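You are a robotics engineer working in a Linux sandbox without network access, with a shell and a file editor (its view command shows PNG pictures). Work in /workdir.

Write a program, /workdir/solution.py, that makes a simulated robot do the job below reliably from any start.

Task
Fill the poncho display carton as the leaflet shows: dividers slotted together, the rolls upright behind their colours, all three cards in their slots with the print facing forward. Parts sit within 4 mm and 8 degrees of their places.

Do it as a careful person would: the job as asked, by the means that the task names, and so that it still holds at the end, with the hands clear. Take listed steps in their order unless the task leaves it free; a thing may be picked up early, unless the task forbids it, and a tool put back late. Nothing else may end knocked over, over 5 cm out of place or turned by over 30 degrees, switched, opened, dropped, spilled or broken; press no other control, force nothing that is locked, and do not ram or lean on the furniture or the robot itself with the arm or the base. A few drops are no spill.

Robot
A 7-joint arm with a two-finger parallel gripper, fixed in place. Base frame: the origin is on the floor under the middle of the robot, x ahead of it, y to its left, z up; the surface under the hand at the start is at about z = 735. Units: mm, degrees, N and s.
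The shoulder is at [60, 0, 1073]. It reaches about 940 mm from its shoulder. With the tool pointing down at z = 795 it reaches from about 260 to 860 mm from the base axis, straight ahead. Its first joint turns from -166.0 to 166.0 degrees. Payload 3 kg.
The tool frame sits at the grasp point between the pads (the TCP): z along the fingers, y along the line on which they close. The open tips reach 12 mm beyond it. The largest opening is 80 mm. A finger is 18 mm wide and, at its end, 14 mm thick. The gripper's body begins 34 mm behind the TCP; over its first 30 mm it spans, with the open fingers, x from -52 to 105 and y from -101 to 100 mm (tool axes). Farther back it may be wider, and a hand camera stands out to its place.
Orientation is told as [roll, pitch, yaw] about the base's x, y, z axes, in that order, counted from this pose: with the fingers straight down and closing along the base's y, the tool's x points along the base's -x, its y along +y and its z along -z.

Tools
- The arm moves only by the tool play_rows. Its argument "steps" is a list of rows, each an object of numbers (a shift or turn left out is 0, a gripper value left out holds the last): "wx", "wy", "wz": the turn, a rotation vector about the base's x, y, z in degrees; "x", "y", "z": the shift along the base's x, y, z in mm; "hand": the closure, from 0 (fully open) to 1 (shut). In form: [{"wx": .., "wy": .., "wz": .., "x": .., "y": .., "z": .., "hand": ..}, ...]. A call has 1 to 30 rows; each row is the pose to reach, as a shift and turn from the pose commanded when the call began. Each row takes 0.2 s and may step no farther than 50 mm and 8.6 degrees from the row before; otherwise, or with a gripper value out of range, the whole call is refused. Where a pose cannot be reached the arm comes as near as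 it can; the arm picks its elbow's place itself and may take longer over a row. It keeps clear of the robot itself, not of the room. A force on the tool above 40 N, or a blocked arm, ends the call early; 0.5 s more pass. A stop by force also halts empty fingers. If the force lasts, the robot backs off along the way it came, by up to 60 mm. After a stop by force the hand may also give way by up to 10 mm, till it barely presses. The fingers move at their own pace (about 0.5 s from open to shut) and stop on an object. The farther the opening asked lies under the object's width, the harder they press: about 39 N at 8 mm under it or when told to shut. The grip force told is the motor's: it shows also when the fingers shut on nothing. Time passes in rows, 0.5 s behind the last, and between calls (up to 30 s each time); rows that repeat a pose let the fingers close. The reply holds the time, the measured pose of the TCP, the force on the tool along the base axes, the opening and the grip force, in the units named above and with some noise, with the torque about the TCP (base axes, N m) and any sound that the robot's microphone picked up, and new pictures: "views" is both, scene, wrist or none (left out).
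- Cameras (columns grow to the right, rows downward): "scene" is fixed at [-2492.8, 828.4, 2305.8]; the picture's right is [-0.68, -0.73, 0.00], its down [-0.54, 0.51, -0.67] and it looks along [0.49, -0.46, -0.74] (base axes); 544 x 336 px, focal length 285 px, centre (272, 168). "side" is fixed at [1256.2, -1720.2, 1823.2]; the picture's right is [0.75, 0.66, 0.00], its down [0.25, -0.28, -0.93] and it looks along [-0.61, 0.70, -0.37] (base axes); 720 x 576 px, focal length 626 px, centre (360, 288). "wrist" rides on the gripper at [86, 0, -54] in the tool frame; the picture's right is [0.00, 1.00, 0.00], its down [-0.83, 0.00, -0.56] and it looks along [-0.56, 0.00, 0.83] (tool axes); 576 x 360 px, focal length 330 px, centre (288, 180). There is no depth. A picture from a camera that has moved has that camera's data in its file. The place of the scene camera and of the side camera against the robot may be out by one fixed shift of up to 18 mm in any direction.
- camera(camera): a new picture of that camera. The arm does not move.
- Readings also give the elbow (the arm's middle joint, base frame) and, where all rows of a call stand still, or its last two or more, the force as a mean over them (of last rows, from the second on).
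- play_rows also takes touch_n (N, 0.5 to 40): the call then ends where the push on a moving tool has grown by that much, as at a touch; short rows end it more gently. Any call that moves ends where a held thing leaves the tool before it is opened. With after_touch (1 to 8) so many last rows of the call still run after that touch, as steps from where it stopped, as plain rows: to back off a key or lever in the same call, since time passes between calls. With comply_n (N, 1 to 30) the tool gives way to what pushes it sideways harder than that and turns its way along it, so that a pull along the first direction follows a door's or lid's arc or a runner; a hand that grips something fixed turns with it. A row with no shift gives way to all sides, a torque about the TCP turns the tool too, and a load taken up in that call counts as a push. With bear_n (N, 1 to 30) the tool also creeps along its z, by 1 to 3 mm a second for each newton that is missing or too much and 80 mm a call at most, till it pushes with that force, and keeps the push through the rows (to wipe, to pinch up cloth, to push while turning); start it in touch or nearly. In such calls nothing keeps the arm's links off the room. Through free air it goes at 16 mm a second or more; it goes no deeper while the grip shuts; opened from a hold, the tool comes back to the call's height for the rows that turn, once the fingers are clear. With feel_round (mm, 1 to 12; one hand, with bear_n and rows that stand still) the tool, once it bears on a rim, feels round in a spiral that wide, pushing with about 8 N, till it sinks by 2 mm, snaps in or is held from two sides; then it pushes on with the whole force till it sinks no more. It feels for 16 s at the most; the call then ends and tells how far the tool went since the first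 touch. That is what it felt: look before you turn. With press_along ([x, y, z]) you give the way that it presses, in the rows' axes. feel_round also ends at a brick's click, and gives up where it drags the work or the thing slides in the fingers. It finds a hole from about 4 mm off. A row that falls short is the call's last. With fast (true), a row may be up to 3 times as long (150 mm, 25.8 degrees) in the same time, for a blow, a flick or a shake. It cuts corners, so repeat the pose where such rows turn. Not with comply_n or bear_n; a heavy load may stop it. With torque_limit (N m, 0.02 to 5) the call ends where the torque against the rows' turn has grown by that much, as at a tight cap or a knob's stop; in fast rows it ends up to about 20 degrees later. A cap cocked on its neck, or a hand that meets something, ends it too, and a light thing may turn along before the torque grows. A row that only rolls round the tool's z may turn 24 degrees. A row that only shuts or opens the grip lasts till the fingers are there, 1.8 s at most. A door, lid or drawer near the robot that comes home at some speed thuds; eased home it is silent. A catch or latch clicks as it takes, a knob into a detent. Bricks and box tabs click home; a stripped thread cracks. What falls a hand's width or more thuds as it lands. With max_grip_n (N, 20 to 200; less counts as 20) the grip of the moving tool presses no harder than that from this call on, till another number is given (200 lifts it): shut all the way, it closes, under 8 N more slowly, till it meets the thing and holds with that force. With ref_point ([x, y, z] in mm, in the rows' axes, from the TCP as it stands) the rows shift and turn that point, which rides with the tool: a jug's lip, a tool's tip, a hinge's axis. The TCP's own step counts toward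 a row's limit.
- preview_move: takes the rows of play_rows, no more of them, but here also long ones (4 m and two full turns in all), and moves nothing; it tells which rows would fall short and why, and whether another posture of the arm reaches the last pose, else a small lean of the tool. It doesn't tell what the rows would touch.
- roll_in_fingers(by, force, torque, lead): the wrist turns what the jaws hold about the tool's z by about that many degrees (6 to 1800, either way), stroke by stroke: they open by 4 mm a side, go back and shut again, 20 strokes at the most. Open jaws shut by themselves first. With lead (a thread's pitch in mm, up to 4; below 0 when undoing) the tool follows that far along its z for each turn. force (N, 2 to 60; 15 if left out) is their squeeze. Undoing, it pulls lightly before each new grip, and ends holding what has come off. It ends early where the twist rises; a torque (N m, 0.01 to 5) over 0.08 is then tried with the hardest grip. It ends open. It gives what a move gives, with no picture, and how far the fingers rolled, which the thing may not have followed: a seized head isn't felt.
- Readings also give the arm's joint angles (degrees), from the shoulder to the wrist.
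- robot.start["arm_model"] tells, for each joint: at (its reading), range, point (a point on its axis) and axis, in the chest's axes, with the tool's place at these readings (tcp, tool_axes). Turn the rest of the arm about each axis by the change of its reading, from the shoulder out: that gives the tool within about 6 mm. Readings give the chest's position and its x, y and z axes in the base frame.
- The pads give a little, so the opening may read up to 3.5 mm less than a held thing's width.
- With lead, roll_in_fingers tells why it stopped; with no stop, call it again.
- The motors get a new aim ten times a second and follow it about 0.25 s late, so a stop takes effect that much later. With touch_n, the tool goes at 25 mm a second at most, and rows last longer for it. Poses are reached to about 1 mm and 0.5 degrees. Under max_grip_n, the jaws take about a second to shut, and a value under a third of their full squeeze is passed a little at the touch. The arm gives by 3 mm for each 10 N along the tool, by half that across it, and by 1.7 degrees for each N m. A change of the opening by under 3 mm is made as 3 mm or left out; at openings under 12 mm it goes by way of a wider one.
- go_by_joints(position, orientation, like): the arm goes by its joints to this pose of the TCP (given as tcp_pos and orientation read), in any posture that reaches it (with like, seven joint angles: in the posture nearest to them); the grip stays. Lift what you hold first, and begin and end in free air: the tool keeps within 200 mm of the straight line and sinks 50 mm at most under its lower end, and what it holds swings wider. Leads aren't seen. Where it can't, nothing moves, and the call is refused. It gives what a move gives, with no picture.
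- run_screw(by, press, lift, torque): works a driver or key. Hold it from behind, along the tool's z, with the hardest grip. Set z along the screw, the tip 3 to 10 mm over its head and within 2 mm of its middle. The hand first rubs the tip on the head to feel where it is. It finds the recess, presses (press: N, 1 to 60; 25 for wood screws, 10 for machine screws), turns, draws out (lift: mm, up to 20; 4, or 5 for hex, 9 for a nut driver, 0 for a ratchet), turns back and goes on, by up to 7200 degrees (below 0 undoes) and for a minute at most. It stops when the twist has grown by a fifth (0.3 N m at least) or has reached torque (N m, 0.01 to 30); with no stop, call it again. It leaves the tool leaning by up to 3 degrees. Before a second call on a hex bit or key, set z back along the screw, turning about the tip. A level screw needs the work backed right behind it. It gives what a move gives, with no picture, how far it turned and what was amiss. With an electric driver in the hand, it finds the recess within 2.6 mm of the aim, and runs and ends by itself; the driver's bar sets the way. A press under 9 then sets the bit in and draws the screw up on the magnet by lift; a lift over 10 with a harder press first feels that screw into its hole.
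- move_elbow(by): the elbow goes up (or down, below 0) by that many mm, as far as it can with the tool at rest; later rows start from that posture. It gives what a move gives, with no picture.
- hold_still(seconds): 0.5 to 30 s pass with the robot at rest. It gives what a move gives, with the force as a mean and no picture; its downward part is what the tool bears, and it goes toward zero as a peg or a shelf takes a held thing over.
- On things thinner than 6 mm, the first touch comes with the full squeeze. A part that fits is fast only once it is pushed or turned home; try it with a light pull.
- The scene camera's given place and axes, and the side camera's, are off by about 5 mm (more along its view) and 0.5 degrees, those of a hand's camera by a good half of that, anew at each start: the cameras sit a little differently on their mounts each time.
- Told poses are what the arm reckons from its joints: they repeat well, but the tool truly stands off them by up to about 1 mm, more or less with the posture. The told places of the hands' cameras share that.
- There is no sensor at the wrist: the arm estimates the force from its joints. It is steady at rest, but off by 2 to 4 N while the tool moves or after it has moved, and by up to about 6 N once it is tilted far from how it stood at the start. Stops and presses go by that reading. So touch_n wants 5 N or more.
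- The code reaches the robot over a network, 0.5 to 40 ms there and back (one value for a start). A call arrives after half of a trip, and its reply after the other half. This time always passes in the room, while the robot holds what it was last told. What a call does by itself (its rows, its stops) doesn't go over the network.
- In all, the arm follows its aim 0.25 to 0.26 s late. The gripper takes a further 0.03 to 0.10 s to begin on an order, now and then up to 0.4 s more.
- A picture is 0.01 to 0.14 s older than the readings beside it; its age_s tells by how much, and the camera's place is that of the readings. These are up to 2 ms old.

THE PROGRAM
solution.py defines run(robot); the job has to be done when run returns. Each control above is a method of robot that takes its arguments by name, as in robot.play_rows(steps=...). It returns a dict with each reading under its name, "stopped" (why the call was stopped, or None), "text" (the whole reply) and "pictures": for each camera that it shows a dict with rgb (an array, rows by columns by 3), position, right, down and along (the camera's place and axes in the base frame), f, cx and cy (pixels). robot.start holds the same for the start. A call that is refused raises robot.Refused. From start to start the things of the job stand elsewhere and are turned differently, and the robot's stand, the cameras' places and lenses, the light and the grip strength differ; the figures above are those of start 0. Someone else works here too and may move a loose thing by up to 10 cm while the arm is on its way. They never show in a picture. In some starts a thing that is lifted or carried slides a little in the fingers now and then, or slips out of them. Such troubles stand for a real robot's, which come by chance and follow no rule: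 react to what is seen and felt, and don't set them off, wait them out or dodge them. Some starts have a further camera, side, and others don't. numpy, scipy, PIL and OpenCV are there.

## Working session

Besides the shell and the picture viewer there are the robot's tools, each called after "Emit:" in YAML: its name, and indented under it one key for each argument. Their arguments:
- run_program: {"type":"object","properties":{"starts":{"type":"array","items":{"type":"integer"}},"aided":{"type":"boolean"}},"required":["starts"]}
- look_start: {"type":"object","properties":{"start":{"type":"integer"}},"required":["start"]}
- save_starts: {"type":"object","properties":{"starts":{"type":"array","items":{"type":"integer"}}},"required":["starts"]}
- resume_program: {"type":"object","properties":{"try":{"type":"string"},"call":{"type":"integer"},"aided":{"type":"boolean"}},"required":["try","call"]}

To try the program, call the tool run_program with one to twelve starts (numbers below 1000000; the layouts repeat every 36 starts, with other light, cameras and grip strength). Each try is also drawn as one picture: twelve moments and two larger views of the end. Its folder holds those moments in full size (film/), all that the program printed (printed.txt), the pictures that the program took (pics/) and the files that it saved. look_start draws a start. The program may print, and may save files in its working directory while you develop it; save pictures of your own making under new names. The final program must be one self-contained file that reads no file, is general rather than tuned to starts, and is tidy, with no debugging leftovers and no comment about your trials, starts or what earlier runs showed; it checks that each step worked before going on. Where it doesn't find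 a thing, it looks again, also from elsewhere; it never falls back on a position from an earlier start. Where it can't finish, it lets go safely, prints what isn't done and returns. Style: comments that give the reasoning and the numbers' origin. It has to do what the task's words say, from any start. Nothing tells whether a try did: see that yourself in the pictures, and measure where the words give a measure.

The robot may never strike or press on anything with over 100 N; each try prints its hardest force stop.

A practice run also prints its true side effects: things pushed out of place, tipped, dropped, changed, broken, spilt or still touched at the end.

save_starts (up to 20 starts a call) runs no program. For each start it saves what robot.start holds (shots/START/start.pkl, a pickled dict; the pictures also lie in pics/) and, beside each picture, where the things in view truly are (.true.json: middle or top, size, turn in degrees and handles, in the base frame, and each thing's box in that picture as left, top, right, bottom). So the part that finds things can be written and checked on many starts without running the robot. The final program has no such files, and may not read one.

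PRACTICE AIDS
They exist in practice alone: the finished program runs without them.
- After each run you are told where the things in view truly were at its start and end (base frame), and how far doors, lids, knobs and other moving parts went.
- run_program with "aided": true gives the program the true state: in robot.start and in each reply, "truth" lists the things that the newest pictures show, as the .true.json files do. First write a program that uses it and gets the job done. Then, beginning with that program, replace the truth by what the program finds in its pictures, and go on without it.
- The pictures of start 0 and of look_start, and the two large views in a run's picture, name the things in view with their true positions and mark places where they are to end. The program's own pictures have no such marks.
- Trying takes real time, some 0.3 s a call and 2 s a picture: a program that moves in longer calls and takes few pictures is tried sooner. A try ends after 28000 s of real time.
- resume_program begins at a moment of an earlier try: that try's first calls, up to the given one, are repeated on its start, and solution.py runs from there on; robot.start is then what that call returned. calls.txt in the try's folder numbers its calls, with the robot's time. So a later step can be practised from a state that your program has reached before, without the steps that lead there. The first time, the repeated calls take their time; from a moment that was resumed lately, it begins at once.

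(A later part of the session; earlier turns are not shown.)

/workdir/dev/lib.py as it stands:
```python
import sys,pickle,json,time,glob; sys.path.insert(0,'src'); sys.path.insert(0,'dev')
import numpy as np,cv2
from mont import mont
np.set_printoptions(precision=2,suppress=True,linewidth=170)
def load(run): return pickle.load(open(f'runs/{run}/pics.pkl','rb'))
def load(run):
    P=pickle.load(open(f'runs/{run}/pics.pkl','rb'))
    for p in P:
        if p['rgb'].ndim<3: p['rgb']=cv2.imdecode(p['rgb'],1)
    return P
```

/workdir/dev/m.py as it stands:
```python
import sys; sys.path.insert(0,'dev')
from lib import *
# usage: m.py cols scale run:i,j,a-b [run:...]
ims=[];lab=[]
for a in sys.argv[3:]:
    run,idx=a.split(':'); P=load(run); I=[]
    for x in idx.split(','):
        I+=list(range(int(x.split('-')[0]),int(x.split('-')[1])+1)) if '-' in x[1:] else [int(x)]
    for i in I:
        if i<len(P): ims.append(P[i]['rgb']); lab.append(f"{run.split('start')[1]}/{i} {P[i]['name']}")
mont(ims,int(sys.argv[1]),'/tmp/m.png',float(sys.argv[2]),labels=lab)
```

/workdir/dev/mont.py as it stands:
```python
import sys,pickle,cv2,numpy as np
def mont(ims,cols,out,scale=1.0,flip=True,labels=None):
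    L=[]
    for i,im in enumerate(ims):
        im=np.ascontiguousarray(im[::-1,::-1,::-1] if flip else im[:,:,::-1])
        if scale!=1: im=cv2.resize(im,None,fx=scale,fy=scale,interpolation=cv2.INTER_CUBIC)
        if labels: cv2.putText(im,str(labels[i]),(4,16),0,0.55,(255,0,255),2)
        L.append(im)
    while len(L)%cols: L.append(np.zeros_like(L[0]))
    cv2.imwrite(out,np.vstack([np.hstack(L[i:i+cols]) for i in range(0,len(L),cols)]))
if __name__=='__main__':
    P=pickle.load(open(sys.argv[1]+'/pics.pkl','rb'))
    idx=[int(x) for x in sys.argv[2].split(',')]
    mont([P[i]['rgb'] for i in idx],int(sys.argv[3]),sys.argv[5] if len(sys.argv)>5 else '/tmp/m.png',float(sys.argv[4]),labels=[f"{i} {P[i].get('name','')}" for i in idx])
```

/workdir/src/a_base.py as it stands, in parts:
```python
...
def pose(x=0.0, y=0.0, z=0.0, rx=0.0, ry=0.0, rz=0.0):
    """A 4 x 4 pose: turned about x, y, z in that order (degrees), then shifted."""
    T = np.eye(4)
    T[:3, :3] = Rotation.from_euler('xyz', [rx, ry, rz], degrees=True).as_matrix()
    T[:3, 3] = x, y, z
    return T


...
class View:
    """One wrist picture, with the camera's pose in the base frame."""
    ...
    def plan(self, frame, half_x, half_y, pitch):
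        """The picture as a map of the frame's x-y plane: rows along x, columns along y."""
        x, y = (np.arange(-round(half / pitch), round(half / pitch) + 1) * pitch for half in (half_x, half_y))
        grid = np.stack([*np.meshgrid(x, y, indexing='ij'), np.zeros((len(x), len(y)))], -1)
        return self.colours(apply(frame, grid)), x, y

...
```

Emit:
run_program:
  starts: [0]

```text
start 0: the program ran to its end; ended at 154 s after 98 calls; force stops 0; side effects: poncho cross0 is still touched; picture: runs/010_start0/film.png
truly, at the start (base frame, mm): long divider middle [95.0, 555.0, 774.0], turned -45.0 degrees; long divider middle [126.0, 585.0, 774.0], turned -45.0 degrees; short divider middle [156.0, 616.0, 774.0], turned -45.0 degrees; short divider middle [187.0, 646.0, 774.0], turned -45.0 degrees; short divider middle [217.0, 677.0, 774.0], turned -45.0 degrees; yellow poncho roll middle [549.0, 119.0, 796.0], turned -36.0 degrees; yellow poncho roll middle [611.0, 281.0, 796.0], turned 65.0 degrees; yellow poncho roll middle [433.0, 235.0, 796.0], turned -70.0 degrees; red poncho roll middle [607.0, 177.0, 796.0], turned -35.0 degrees; red poncho roll middle [665.0, 351.0, 796.0], turned -50.0 degrees; red poncho roll middle [491.0, 293.0, 796.0], turned -69.0 degrees; blue poncho roll middle [665.0, 235.0, 796.0], turned -34.0 degrees; blue poncho roll middle [491.0, 177.0, 796.0], turned -53.0 degrees; blue poncho roll middle [549.0, 351.0, 796.0], turned -68.0 degrees; green poncho roll middle [722.0, 282.0, 796.0], turned 55.0 degrees; green poncho roll middle [549.0, 235.0, 796.0], turned -52.0 degrees
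truly, at the end (base frame, mm): long divider middle [412.0, 491.0, 778.0], turned -46.0 degrees; long divider middle [363.0, 466.0, 809.0], turned -46.0 degrees; short divider middle [356.0, 508.0, 850.0], turned -136.0 degrees; short divider middle [187.0, 646.0, 774.0], turned -45.0 degrees; short divider middle [217.0, 677.0, 774.0], turned -45.0 degrees; yellow poncho roll middle [549.0, 119.0, 796.0], turned -36.0 degrees; yellow poncho roll middle [611.0, 281.0, 796.0], turned 66.0 degrees; yellow poncho roll middle [433.0, 235.0, 796.0], turned -70.0 degrees; red poncho roll middle [607.0, 177.0, 796.0], turned -35.0 degrees; red poncho roll middle [665.0, 351.0, 796.0], turned -50.0 degrees; red poncho roll middle [491.0, 293.0, 796.0], turned -69.0 degrees; blue poncho roll middle [665.0, 235.0, 796.0], turned -34.0 degrees; blue poncho roll middle [491.0, 177.0, 796.0], turned -53.0 degrees; blue poncho roll middle [549.0, 351.0, 796.0], turned -68.0 degrees; green poncho roll middle [722.0, 282.0, 796.0], turned 55.0 degrees; green poncho roll middle [549.0, 235.0, 796.0], turned -52.0 degrees
(sheet)
    ~~~~~~~~~~~~~~^^^^^^^
  File "solution.py", line 534, in fit_sheet
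    self.insert_sheet(sheet, self.take_sheet(sheet))
    ~~~~~~~~~~~~~~~~~^^^^^^^^^^^^^^^^^^^^^^^^^^^^^^^
  File "solution.py", line 526, in insert_sheet
    raise Trouble('no insertion')
<run_path>.Trouble: no insertion
```

```bash
cd /workdir; grep -v 'go/swing\|look_at/go' runs/010_start0/log.txt | cut -c1-200 | sed 's/fit_sheet\///' | head -90; python3 dev/m.py 4 0.75 010_start0:13-28
```

```text
1 t=2.9 find_carton/swing  p=[ 451.4  206.8 1160. ] F=[0.7, 1.3, 1.1] w=79.9 g=0.1 q3=-0.8
2 t=3.8 find_carton/look  p=[ 451.1  206.9 1160.5] F=[1.0, 1.0, 0.7] w=79.9 g=0.1 q3=-0.7 PIC 0
4 t=8.4 calibrate/look_at/look  p=[-35.66  61.89 240.95] F=[-0.6, -1.0, 1.2] w=79.9 g=0.0 q3=-7.7 PIC 1
6 t=11.4 calibrate/look_at/look  p=[-82.85  90.11 256.95] F=[1.4, 1.8, 1.3] w=79.9 g=0.1 q3=-2.2 PIC 2
8 t=15.2 calibrate/look_at/look  p=[-82.93 -89.85 257.15] F=[-0.6, 0.8, 1.0] w=79.9 g=0.1 q3=0.0 PIC 3
10 t=19.0 calibrate/look_at/look  p=[-109.86  -82.52  257.35] F=[-0.7, 1.5, 1.8] w=79.9 g=0.1 q3=-3.6 PIC 4
12 t=21.7 calibrate/look_at/look  p=[ 50.02 -82.29 257.15] F=[0.0, -0.3, 0.7] w=79.9 g=0.1 q3=1.6 PIC 5
14 t=24.5 calibrate/look_at/look  p=[ -0.29  27.54 242.05] F=[2.3, 1.2, 3.3] w=79.9 g=0.3 q3=-20.5 PIC 6
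16 t=28.9 calibrate/look_at/look  p=[ 71.79  -0.02 240.55] F=[-1.2, 2.1, -0.2] w=79.9 g=0.0 q3=0.8 PIC 7
18 t=31.5 calibrate/look_at/look  p=[  1.36  -0.04 234.85] F=[-1.6, 1.7, 1.3] w=79.9 g=0.1 q3=30.7 PIC 8
## cal 8 0.15 [-1.48  2.92  1.4 ] [398.97 469.38 746.41] 44.92
20 t=38.0 find_rack/look_at/look  p=[-139.38  274.57  274.29] F=[1.5, 0.3, -0.1] w=79.9 g=0.0 q3=14.5 PIC 9
## rack -1.50 2.17
## sheet long divider -7.50 0.23 12.80 0.16
## sheet long divider 0.00 0.42 0.10 0.16
## sheet short divider 9.00 0.59 3.70 0.03
## sheet short divider 0.00 0.58 0.00 0.21
## sheet short divider -0.50 0.48 0.00 0.19
## sheet header card -7.50 0.60 -4.00 0.06
## sheet ONE SIZE card -1.50 0.35 0.30 0.46
## sheet NEW card -9.50 0.53 -2.00 0.38
22 t=42.6 survey_rolls/look_at/look  p=[ -89.79 -270.25  353.39] F=[0.8, -0.1, -0.4] w=79.9 g=0.1 q3=-9.9 PIC 10
## rolls 12
25 t=48.2 take_sheet/find_sheet/look_at/look  p=[-210.8   275.18  208.79] F=[0.0, -0.8, 2.4] w=79.9 g=0.0 q3=25.3 PIC 11
## sheet long divider 7.00 0.41 -2.40 0.03
## grip long divider 0 90 0.00 -35.00
26 t=49.4 take_sheet/set_jaws {'max_grip_n': 200} p=[-210.8   275.18  208.79] F=[0.2, -0.6, 2.6] w=22.4 g=0.2 q3=25.3
28 t=53.7 take_sheet/go  p=[-156.58  237.21  112.09] F=[0.1, 0.4, 1.5] w=22.4 g=0.0 q3=3.2
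29 t=54.7 take_sheet/look  p=[-156.58  237.21  112.19] F=[-0.1, 0.5, 1.6] w=22.4 g=0.1 q3=3.2 PIC 12
30 t=57.8 take_sheet {'touch_n': 8} p=[-156.44  237.5    52.09] F=[-1.3, -0.7, 3.0] w=22.4 g=0.0 q3=3.1
31 t=58.8 take_sheet/set_jaws {'max_grip_n': 40} p=[-155.52  237.43   52.29] F=[0.5, 1.8, 2.1] w=2.3 g=38.6 q3=3.0
32 t=59.7 take_sheet/look  p=[-155.45  237.36   52.29] F=[0.6, 1.8, 2.1] w=2.3 g=38.7 q3=3.0 PIC 13
33 t=60.9 take_sheet  p=[-156.51  237.14   67.99] F=[0.2, 1.3, 0.0] w=2.3 g=39.0 q3=3.5
34 t=61.6 take_sheet  p=[-156.58  237.78   91.69] F=[-1.3, 1.5, 0.9] w=2.3 g=39.2 q3=2.0
37 t=67.4 insert_sheet/look_at/look  p=[  0.16 -82.73 256.79] F=[-1.2, -0.3, 1.8] w=2.3 g=39.4 q3=9.7 PIC 14
## track 64 [-0.02 -0.3 ] -0.03
38 t=69.0 insert_sheet  p=[ 26.36 -34.94 130.19] F=[-0.1, 0.8, 2.8] w=2.3 g=39.1 q3=11.8
39 t=69.9 insert_sheet/look  p=[ 26.43 -35.15 130.29] F=[-0.5, 0.6, 3.0] w=2.3 g=39.0 q3=11.7 PIC 15
40 t=72.7 insert_sheet {'touch_n': 7} p=[ 26.58 -36.7  106.89] F=[-0.6, 1.6, 1.2] w=2.3 g=39.2 q3=9.8
41 t=73.6 insert_sheet/look  p=[ 26.65 -36.63 107.09] F=[-0.7, 1.4, 1.4] w=2.3 g=39.4 q3=9.9 PIC 16
42 t=76.8 insert_sheet {'touch_n': 9} p=[ 26.86 -36.14  55.69] F=[0.2, 1.3, 2.3] w=2.3 g=39.1 q3=7.6 STOP: stopped in row 12: the force on the tool changed by as much as was asked; the comma
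## seated long divider [ 0.52 -0.89 -0.6 ] [0.2, 1.3, 2.3]
43 t=77.7 insert_sheet/look  p=[ 26.93 -36.07  55.69] F=[0.1, 0.9, 1.7] w=2.3 g=38.9 q3=7.6 PIC 17
44 t=78.7 let_go/set_jaws {'max_grip_n': 200} p=[ 26.93 -36.07  55.69] F=[0.1, 0.9, 1.5] w=14.2 g=0.1 q3=7.6
45 t=79.8 let_go  p=[ 26.57 -35.71  80.29] F=[-1.5, 0.7, 1.2] w=14.2 g=0.0 q3=8.4
49 t=86.5 take_sheet/find_sheet/look_at/look  p=[-168.23  274.88  209.19] F=[0.3, 1.5, 1.9] w=14.2 g=0.0 q3=-3.1 PIC 18
## sheet long divider 7.50 0.53 -21.80 0.02
## grip long divider 0 90 0.00 -35.00
50 t=87.3 take_sheet/set_jaws {'max_grip_n': 200} p=[-168.23  274.88  209.19] F=[0.4, 1.5, 1.9] w=22.1 g=0.0 q3=-3.1
52 t=91.5 take_sheet/go  p=[-113.38  218.7   112.09] F=[-0.9, 1.3, 1.0] w=22.1 g=0.1 q3=0.6
53 t=92.4 take_sheet/look  p=[-113.6   218.49  111.69] F=[-1.2, 1.0, 0.3] w=22.1 g=0.0 q3=0.6 PIC 19
54 t=95.6 take_sheet {'touch_n': 8} p=[-113.74  218.63   52.39] F=[-0.9, 0.3, 0.9] w=22.1 g=0.1 q3=1.1
55 t=96.5 take_sheet/set_jaws {'max_grip_n': 40} p=[-112.61  218.92   52.49] F=[0.4, 2.4, 1.2] w=2.6 g=38.9 q3=1.0
56 t=97.5 take_sheet/look  p=[-112.54  218.85   52.49] F=[0.5, 2.3, 1.2] w=2.6 g=38.7 q3=1.0 PIC 20
57 t=98.6 take_sheet  p=[-114.02  218.49   68.29] F=[-2.2, 0.1, 0.5] w=2.6 g=38.9 q3=1.3
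58 t=99.4 take_sheet  p=[-114.37  218.14   92.09] F=[-0.7, 0.3, -0.5] w=2.6 g=39.0 q3=1.7
61 t=103.6 insert_sheet/look_at/look  p=[  0.15 -82.51 257.39] F=[-3.4, 2.1, -0.5] w=2.6 g=39.2 q3=8.5 PIC 21
## track 66 [-0.61  0.98] -0.09
62 t=105.1 insert_sheet  p=[-26.44 -34.23 130.39] F=[1.7, 1.7, 1.9] w=2.6 g=39.3 q3=11.2
63 t=106.0 insert_sheet/look  p=[-26.44 -34.23 130.69] F=[1.9, 1.8, 2.2] w=2.6 g=39.2 q3=11.2 PIC 22
64 t=108.8 insert_sheet {'touch_n': 7} p=[-26.15 -36.63 109.19] F=[0.2, -0.3, 5.8] w=2.6 g=39.4 q3=10.0
65 t=109.8 insert_sheet/look  p=[-26.08 -36.56 109.09] F=[0.1, 0.0, 5.4] w=2.6 g=38.9 q3=10.0 PIC 23
66 t=112.3 insert_sheet {'touch_n': 9} p=[-26.92 -36.42  70.19] F=[1.9, 1.6, 1.5] w=2.6 g=38.7 q3=9.2 STOP: stopped in row 10: the force on the tool changed by as much as was asked; the comm
## seated long divider [-0.43 -1.37 14.  ] [1.9, 1.6, 1.5]
67 t=113.2 insert_sheet/look  p=[-26.65 -35.15  70.69] F=[1.7, 0.2, 1.9] w=2.6 g=39.0 q3=9.0 PIC 24
68 t=114.2 let_go/set_jaws {'max_grip_n': 200} p=[-26.93 -35.57  70.49] F=[0.5, 1.1, 1.9] w=13.9 g=0.1 q3=8.8
69 t=115.5 let_go  p=[-26.72 -35.36  94.79] F=[0.9, 1.0, 1.3] w=13.9 g=0.0 q3=9.7
73 t=122.1 take_sheet/find_sheet/look_at/look  p=[-125.03  273.8   208.69] F=[-1.8, 1.7, 1.8] w=13.9 g=0.2 q3=-7.7 PIC 25
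## sheet short divider 5.00 0.53 0.00 0.15
## grip short divider 0 90 0.00 0.00
74 t=123.1 take_sheet/set_jaws {'max_grip_n': 200} p=[-125.03  273.8   208.69] F=[-1.8, 1.7, 1.9] w=21.8 g=0.0 q3=-7.7
76 t=127.1 take_sheet/go  p=[-70.02 274.7  112.09] F=[0.0, 0.7, 2.7] w=21.8 g=0.1 q3=2.7
77 t=128.0 take_sheet/look  p=[-70.23 274.49 112.09] F=[0.2, 0.9, 1.9] w=21.8 g=0.2 q3=2.7 PIC 26
78 t=131.2 take_sheet {'touch_n': 8} p=[-70.23 274.34  51.99] F=[-0.2, -1.5, 1.7] w=21.8 g=0.0 q3=2.9
79 t=132.2 take_sheet/set_jaws {'max_grip_n': 40} p=[-69.67 274.2   52.29] F=[1.0, 0.2, 1.3] w=2.3 g=38.3 q3=2.8
80 t=133.1 take_sheet/look  p=[-69.67 274.2   52.29] F=[1.2, 0.2, 1.2] w=2.3 g=38.7 q3=2.8 PIC 27
81 t=134.2 take_sheet  p=[-70.66 274.2   67.89] F=[-0.4, 1.9, -1.1] w=2.3 g=38.8 q3=3.2
82 t=135.0 take_sheet  p=[-70.59 274.27  92.09] F=[-0.6, 1.8, 0.9] w=2.3 g=39.3 q3=2.2
85 t=139.6 insert_sheet/look_at/look  p=[-82.63  -0.13 256.89] F=[-2.0, 1.1, 0.3] w=2.3 g=39.1 q3=-8.8 PIC 28
## track 62 [-1.91  5.29] -1.19
86 t=141.1 insert_sheet  p=[ -0.44  53.13 131.69] F=[-0.3, -0.7, 2.4] w=2.3 g=39.1 q3=-5.7
87 t=142.1 insert_sheet/look  p=[ -0.58  53.13 131.59] F=[-1.0, -0.8, 2.2] w=2.3 g=39.0 q3=-5.7 PIC 29
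88 t=143.5 insert_sheet {'touch_n': 7} p=[  0.05  53.36 128.69] F=[-0.1, 1.9, 2.2] w=2.3 g=39.1 q3=-5.5 STOP: stopped in row 5: the force on the tool changed by as much as was asked; the com
## missed short divider 0
89 t=144.3 insert_sheet  p=[ -2.77  53.15 127.99] F=[-0.4, 3.6, 8.6] w=2.3 g=39.4 q3=-5.4
90 t=145.2 insert_sheet/look  p=[ -2.83  52.51 127.79] F=[0.4, 2.8, 8.3] w=2.3 g=39.2 q3=-5.4 PIC 30
93 t=148.5 insert_sheet/look_at/look  p=[-82.81  -0.44 257.09] F=[-0.4, 0.4, 0.8] w=2.3 g=39.2 q3=-5.8 PIC 31
## track 63 [ 0.07 -0.21] 0.02
94 t=150.1 insert_sheet  p=[ -0.2   52.92 131.99] F=[0.3, 0.5, 0.1] w=2.3 g=38.5 q3=-3.3
95 t=151.0 insert_sheet/look  p=[ -0.69  52.7  131.99] F=[0.5, 0.6, 0.2] w=2.3 g=38.3 q3=-3.3 PIC 32
```

View /tmp/m.png

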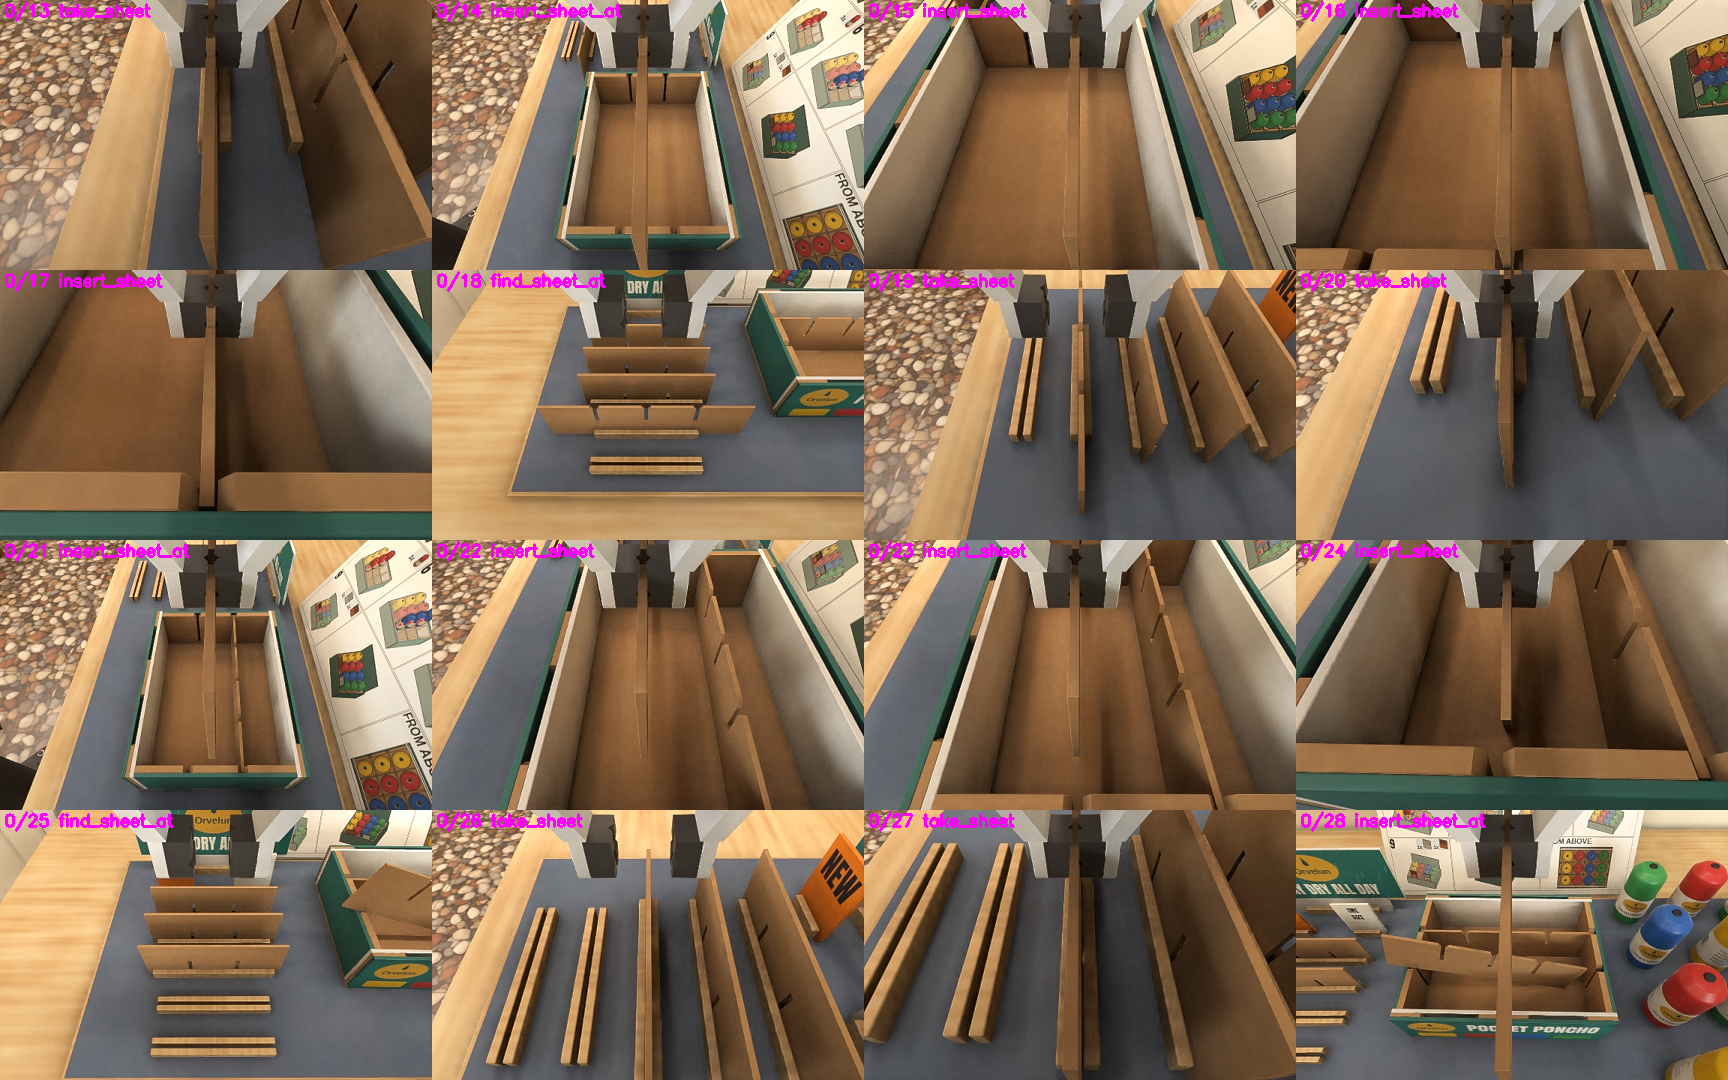

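```bash
cd /workdir; cat > /tmp/t.py <<'E'
import sys; sys.path.insert(0,'dev')
from lib import *
exec(open('src/a_base.py').read()+open('src/b_find.py').read())
P=load('010_start0'); b=P[9]['bench']; out=[]
for i,u in ((9,86),(11,0),(18,43),(25,86)):
    v=View(P[i],P[i]['mount'])
    c,x,y=v.plan(b@pose(-155+u,275,56),150 if i==9 else 30,135,.3); c=np.nan_to_num(c)[::-1,::-1,::-1].astype(np.uint8).copy()
    for k in range(-2,3): 
        r=len(x)//2-int(k*43/.3)
        if 0<=r<len(x): c[r,:30]=(255,0,255)
    out.append(c)
a=np.vstack(out[1:]); a=np.vstack([a,np.zeros((out[0].shape[0]-a.shape[0],a.shape[1],3),np.uint8)])
cv2.imwrite('/tmp/m.png',np.hstack([out[0],a]))
E
python3 /tmp/t.py
```

```text
(no output)
```

View /tmp/m.png

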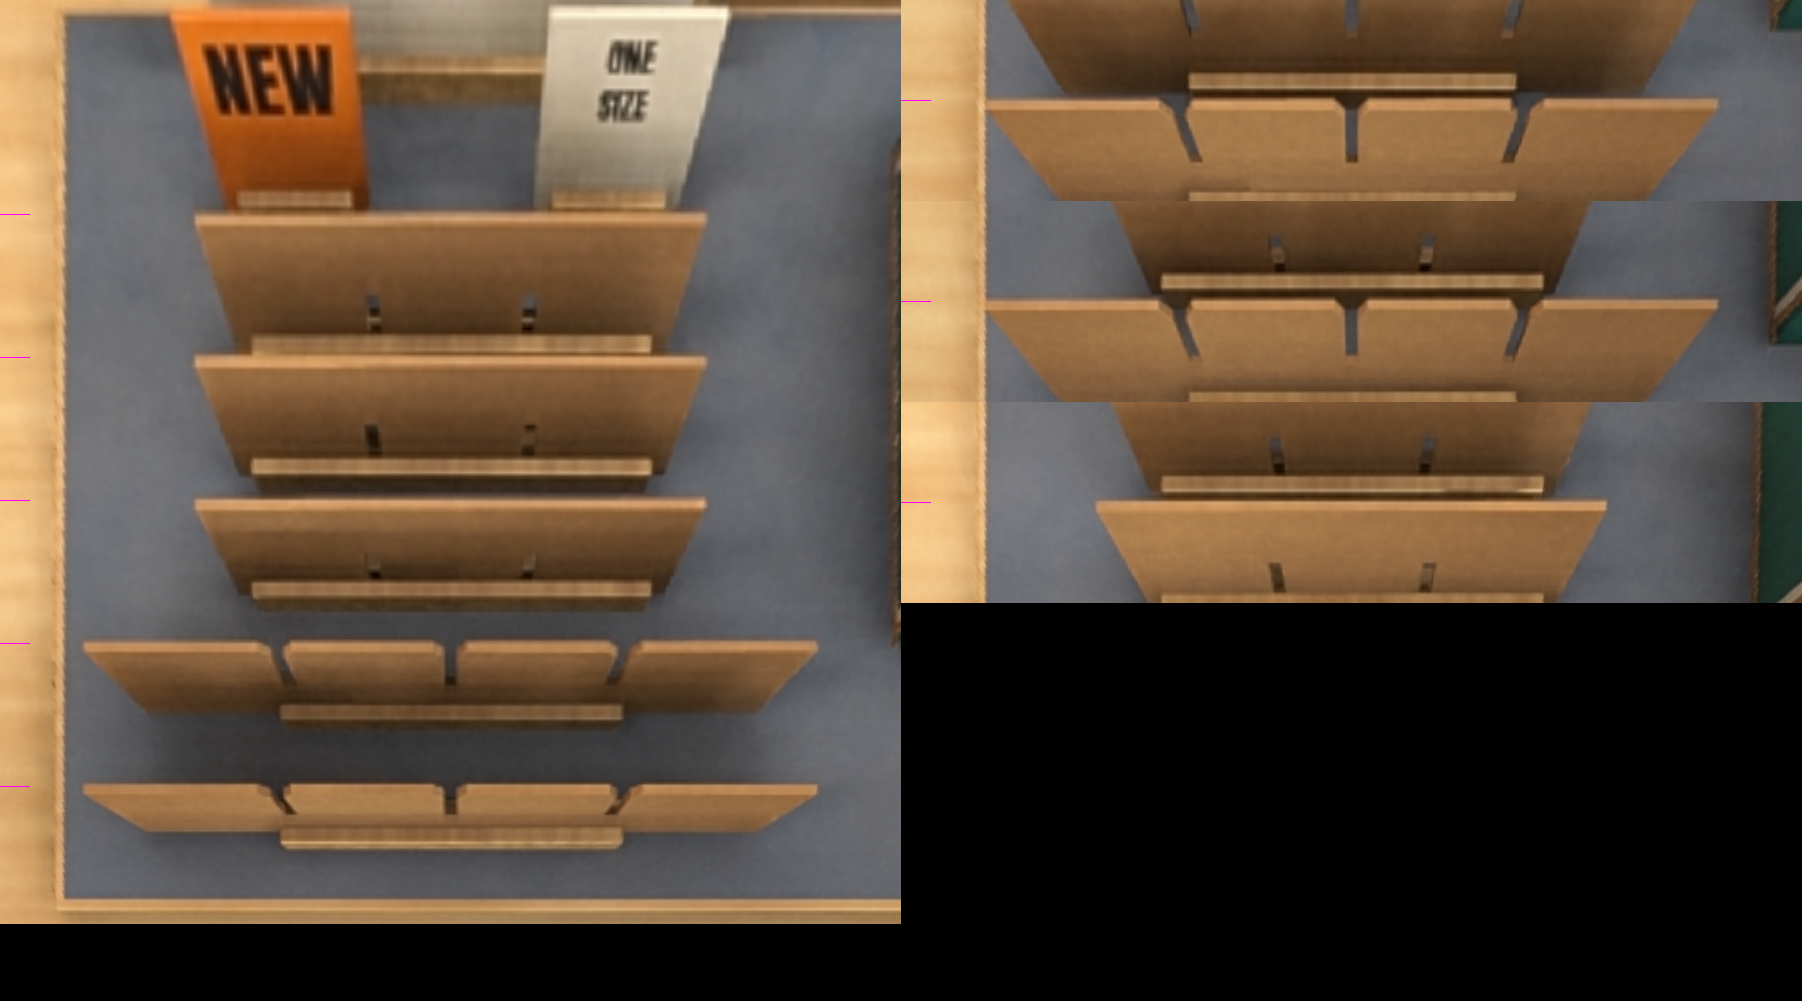

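```bash
cd /workdir; ls; ls runs; cat dev/build.sh; cat src/a_base.py
```

```text
__pycache__
dev
pics
runs
shots
solution.py
src
start0
002_start1
004_start0
005_start0
006_start18
007_start18
008_start18
009_start0
009_start10
009_start12
009_start19
009_start28
009_start32
010_start0
#!/bin/bash
cd /workdir; cat src/a_base.py src/b_find.py src/c_job.py $1 src/z_dev.py > solution.py; python3 -m py_compile solution.py
from collections import namedtuple

import cv2
import numpy as np
from scipy.optimize import least_squares
from scipy.spatial.transform import Rotation

RIM = 63.0
TABLE_TO_MAT = 11.0
CAMERA_IN_TOOL = np.array([86.0, 0.0, -54.0])
CAMERA_TILT = 34.2
SHOULDER = np.array([60.0, 0.0, 1073.0])
DOWN = np.diag([-1.0, 1.0, -1.0, 1.0])


class Trouble(Exception):
    """A step did not work out; the text says which."""


# ---------------------------------------------------------------- geometry

def pose(x=0.0, y=0.0, z=0.0, rx=0.0, ry=0.0, rz=0.0):
    """A 4 x 4 pose: turned about x, y, z in that order (degrees), then shifted."""
    T = np.eye(4)
    T[:3, :3] = Rotation.from_euler('xyz', [rx, ry, rz], degrees=True).as_matrix()
    T[:3, 3] = x, y, z
    return T


def apply(T, points):
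    return np.asarray(points, float) @ T[:3, :3].T + T[:3, 3]


def inverse(T):
    return np.linalg.inv(T)


def unit(vector):
    return np.asarray(vector, float) / np.linalg.norm(vector)


def wrap(angle, middle=0.0):
    return (angle - middle + 180.0) % 360.0 - 180.0 + middle


def heading(T):
    return np.degrees(np.arctan2(T[1, 0], T[0, 0]))


def raised(T, by):
    return pose(z=by) @ T


# ---------------------------------------------------------------- the arm

def wrist_of(tool):
    """How far the arm has to stretch for a tool pose, and the last joint's angle there."""
    to_shoulder = apply(inverse(tool), SHOULDER) + [0, 0, 210.4]
    stretch = np.hypot(np.hypot(*to_shoulder[:2]) - 88.0, to_shoulder[2])
    return stretch, wrap(-np.degrees(np.arctan2(to_shoulder[1], to_shoulder[0])), -45.0)


def reachable(tool, stretch_limit=706.0):
    stretch, last_joint = wrist_of(tool)
    return stretch <= stretch_limit and -203.0 <= last_joint <= 115.0


class Arm:
    """Moves the tool to poses given in the base frame and takes the wrist camera's pictures."""

    def __init__(self, robot):
        self.robot = robot
        self.mount = np.eye(4)
        self.note(robot.start)
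        self.aim = self.tool

    def note(self, reply):
        self.reply = reply
        self.tool = pose(*reply['tcp_pos'], *reply['orientation']) @ DOWN
        self.opening = reply['gripper_width']
        self.stopped = reply.get('stopped')

    def move(self, *path, step=40.0, opening=None, rest=0, **options):
        """Go through the poses in straight lines. False if the robot stopped on the way."""
        poses, last = [], self.aim
        for goal in path:
            shift = goal[:3, 3] - last[:3, 3]
            turn = Rotation.from_matrix(goal[:3, :3] @ last[:3, :3].T).as_rotvec()
            count = int(max(np.linalg.norm(shift) / step, np.degrees(np.linalg.norm(turn)) / 7.0)) + 1
            for part in np.arange(1, count + 1) / count:
                T = pose(*(last[:3, 3] + part * shift))
                T[:3, :3] = Rotation.from_rotvec(part * turn).as_matrix() @ last[:3, :3]
                poses.append(T)
            last = goal
        poses += [last] * rest
        for first in range(0, len(poses), 30):
            batch, rows = poses[first:first + 30], []
            for T in batch:
                turn = Rotation.from_matrix(T[:3, :3] @ self.aim[:3, :3].T).as_rotvec(degrees=True)
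                values = map(float, [*(T[:3, 3] - self.aim[:3, 3]), *turn])
                rows.append(dict(zip(('x', 'y', 'z', 'wx', 'wy', 'wz'), values)))
                if opening is not None:
                    rows[-1]['hand'] = 1.0 - opening / 80.0
            self.note(self.robot.play_rows(steps=rows, **options))
            if self.stopped:
                self.aim = self.tool
                return False
            self.aim = batch[-1]
        return True

    def swing(self, goal):
        """Go by the joints, through free air, into the posture with the elbow upright."""
        wrist = apply(goal, [0, 0, -210.4]) - SHOULDER
        like = [np.degrees(np.arctan2(wrist[1], wrist[0])), 20, 0, 110, 0, 55, wrist_of(goal)[1]]
        turn = Rotation.from_matrix((goal @ DOWN)[:3, :3]).as_euler('xyz', degrees=True)
        self.note(self.robot.go_by_joints(position=goal[:3, 3].tolist(), orientation=turn.tolist(),
                                          like=[float(angle) for angle in like]))
        self.aim = self.tool if self.stopped else goal
        return not self.stopped

    def set_jaws(self, opening, squeeze=200):
        """Open or shut at rest; such a row lasts until the fingers are there."""
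        self.move(rest=1, opening=opening, max_grip_n=squeeze)

    def look(self):
        self.move(rest=2, views='wrist')
        return View(self.reply['pictures']['wrist'], self.mount)


# ---------------------------------------------------------------- pictures

class View:
    """One wrist picture, with the camera's pose in the base frame."""

    def __init__(self, picture, mount):
        self.rgb = np.asarray(picture['rgb'], np.float32)
        self.focal = picture['f']
        self.centre = np.array([picture['cx'], picture['cy']]) - 0.5
        axes = np.array([picture['right'], picture['down'], picture['along']]).T
        self.told = pose(*picture['position'])
        self.told[:3, :3] = Rotation.from_matrix(axes).as_matrix()
        self.camera = self.told @ mount

    def project(self, points, camera=None):
        seen = apply(inverse(self.camera if camera is None else camera), points)
        return self.centre + self.focal * seen[..., :2] / np.maximum(seen[..., 2:], 1.0)

    def colours(self, points):
        """The colours at a grid of points; NaN outside the picture."""
        pixels = self.project(points).astype(np.float32)
        flat = pixels.reshape(-1, pixels.shape[-2], 2)
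        found = cv2.remap(self.rgb, flat[..., 0], flat[..., 1], cv2.INTER_LINEAR,
                          borderMode=cv2.BORDER_CONSTANT, borderValue=(np.nan,) * 3)
        return found.reshape(*pixels.shape[:-1], 3)

    def plan(self, frame, half_x, half_y, pitch):
        """The picture as a map of the frame's x-y plane: rows along x, columns along y."""
        x, y = (np.arange(-round(half / pitch), round(half / pitch) + 1) * pitch for half in (half_x, half_y))
        grid = np.stack([*np.meshgrid(x, y, indexing='ij'), np.zeros((len(x), len(y)))], -1)
        return self.colours(apply(frame, grid)), x, y

    def on_level(self, pixel, z):
        """Where the ray through a pixel meets the level z."""
        ray = self.camera[:3, :3] @ [*((np.asarray(pixel) - self.centre) / self.focal), 1.0]
        return self.camera[:3, 3] + ray * (z - self.camera[2, 3]) / ray[2]


def looking_at(target, yaw, distance, pitch=0.0):
    """The tool pose that has the target in the middle of the wrist picture."""
    tool = pose(rz=yaw) @ pose(ry=pitch) @ DOWN
    tilt = np.radians(CAMERA_TILT)
    spot = CAMERA_IN_TOOL + distance * np.array([-np.sin(tilt), 0.0, np.cos(tilt)])
    tool[:3, 3] = target - tool[:3, :3] @ spot
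    return tool


def shifted(image, rows, columns):
    """image[r + rows, c + columns] at each place r, c; 0 beyond the border."""
    move = np.float32([[1, 0, -columns], [0, 1, -rows]])
    return cv2.warpAffine(image, move, image.shape[1::-1])


def fall_along(view, frame, spots, across, along, channel, search):
    """Where one colour channel falls most steeply across a line, near each of the spots.

    Gives the offsets along `across` (mm) and the falls (log ratio), 0 where none is seen.
    """
    offsets = np.arange(-search - 1.5, search + 1.55, 0.1)
    grid = (spots[:, None, None] + np.linspace(-1, 1, 7)[:, None, None] * along + offsets[:, None] * across)
    level = view.colours(apply(frame, grid))[..., channel].mean(1)
    whole = np.isfinite(level).all(1)
    level = np.nan_to_num(level)
    slope = -np.gradient(cv2.GaussianBlur(level, (0, 1), 4.0, borderType=cv2.BORDER_REPLICATE), axis=1)
    best = 15 + slope[:, 15:-15].argmax(1)
    index = np.arange(len(spots))
    fall = np.log((level[index, best - 12] + 10) / (level[index, best + 12] + 10))
    inside = (best > 15) & (best < len(offsets) - 16)
    return offsets[best], np.where(whole & inside, fall, 0.0)


# ---------------------------------------------------------------- the carton

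RED, GREEN, BLUE = 0, 1, 2
WHITE_EDGE = 82.0
LINER_EDGE = 111.3


def spot_carton(view, rim_z):
    """The best match of the rim's pattern in a picture: its score and the bench frame."""
    middle = view.on_level(view.centre, rim_z)
    best, pitch = (0.0, None), 2.0
    for yaw in range(0, 180, 2):
        frame = pose(*middle, rz=yaw)
        colours, x, y = view.plan(frame, 400, 400, pitch)
        level = np.log(colours + 10)
        blue, green = level[..., BLUE].copy(), level[..., GREEN] - level[..., RED]
        score = np.inf
        for side in (-1, 1):
            white = np.clip(np.nan_to_num(blue - shifted(blue, 2 * side, 0)), -0.5, 0.5)
            white = cv2.dilate(cv2.blur(white, (105, 1)), np.ones((3, 1)))
            liner = np.clip(np.nan_to_num(green - shifted(green, 0, -2 * side)), -0.5, 0.5)
            liner = cv2.dilate(cv2.blur(liner, (1, 71)), np.ones((1, 3)))
            score = np.minimum(score, np.minimum(shifted(white, side * (WHITE_EDGE - 2) / pitch, 0),
                                                 shifted(liner, 0, side * (LINER_EDGE + 2) / pitch)))
        row, column = np.unravel_index(score.argmax(), score.shape)
        if score[row, column] > best[0]:
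            bench = frame @ pose(x[row], y[column], -RIM)
            facing_away = bench[:2, 0] @ bench[:2, 3] > 0
            best = score[row, column], bench if facing_away else bench @ pose(rz=180)
    return best


def rim_marks(view, bench, search):
    """Pixels on the rim's four sharpest edges, each with its edge's point and direction."""
    marks = []
    for side in (-1, 1):
        edges = (([(side * WHITE_EDGE, v, RIM) for v in np.arange(-105, 106, 10)], (side, 0, 0), (0, 1, 0), BLUE),
                 ([(u, side * LINER_EDGE, RIM) for u in (-70, -60, -50, -40, -13, -4, 4, 13, 40, 50, 60, 70)],
                  (0, side, 0), (1, 0, 0), RED))
        for spots, across, along, channel in edges:
            spots, across, along = np.array(spots, float), np.array(across), np.array(along)
            offset, fall = fall_along(view, bench, spots, across, 4.0 * along, channel, search)
            pixels = view.project(apply(bench, spots + offset[:, None] * across))
            marks += [(*pixel, *spot, *along) for pixel, spot in zip(pixels[fall > 0.25], spots[fall > 0.25])]
    return np.array(marks).reshape(-1, 8)


def mark_errors(view, camera, frame, marks):
    """How many pixels each mark lies beside its edge."""
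    start = view.project(apply(frame, marks[:, 2:5]), camera)
    way = view.project(apply(frame, marks[:, 2:5] + marks[:, 5:]), camera) - start
    off = marks[:, :2] - start
    return (way[:, 0] * off[:, 1] - way[:, 1] * off[:, 0]) / np.linalg.norm(way, axis=1)


def fit_rim(view, bench, searches=(5.0, 2.0), free_height=False):
    """The bench frame that fits one picture of the rim, and how many marks agree with it."""
    agree = 0
    for search in searches:
        marks = rim_marks(view, bench, search)
        if len(marks) < 12:
            return bench, 0

        def moved(p):
            return bench @ pose(p[0], p[1], p[3] * free_height, rz=p[2])

        fit = least_squares(lambda p: np.r_[mark_errors(view, view.camera, moved(p), marks), 0.02 * p],
                            np.zeros(4), loss='soft_l1', f_scale=0.3)
        bench, agree = moved(fit.x), int((np.abs(fit.fun[:-4]) < 0.8).sum())
    return bench, agree


def fit_mount(views, benches):
    """The camera's true place on its mount and the bench frame, from several views of the rim."""
    marks = [rim_marks(view, bench, 1.5) for view, bench in zip(views, benches)]

    def unpack(p):
        return pose(*p[:6]), benches[0] @ pose(*p[6:9], rz=p[9])

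    def errors(p):
        mount, bench = unpack(p)
        return np.concatenate([mark_errors(view, view.told @ mount, bench, seen)
                               for view, seen in zip(views, marks)])

    fit = least_squares(errors, np.zeros(10), loss='soft_l1', f_scale=0.3)
    fit = least_squares(errors, fit.x, loss='cauchy', f_scale=0.4)
    return *unpack(fit.x), np.median(np.abs(fit.fun))
```

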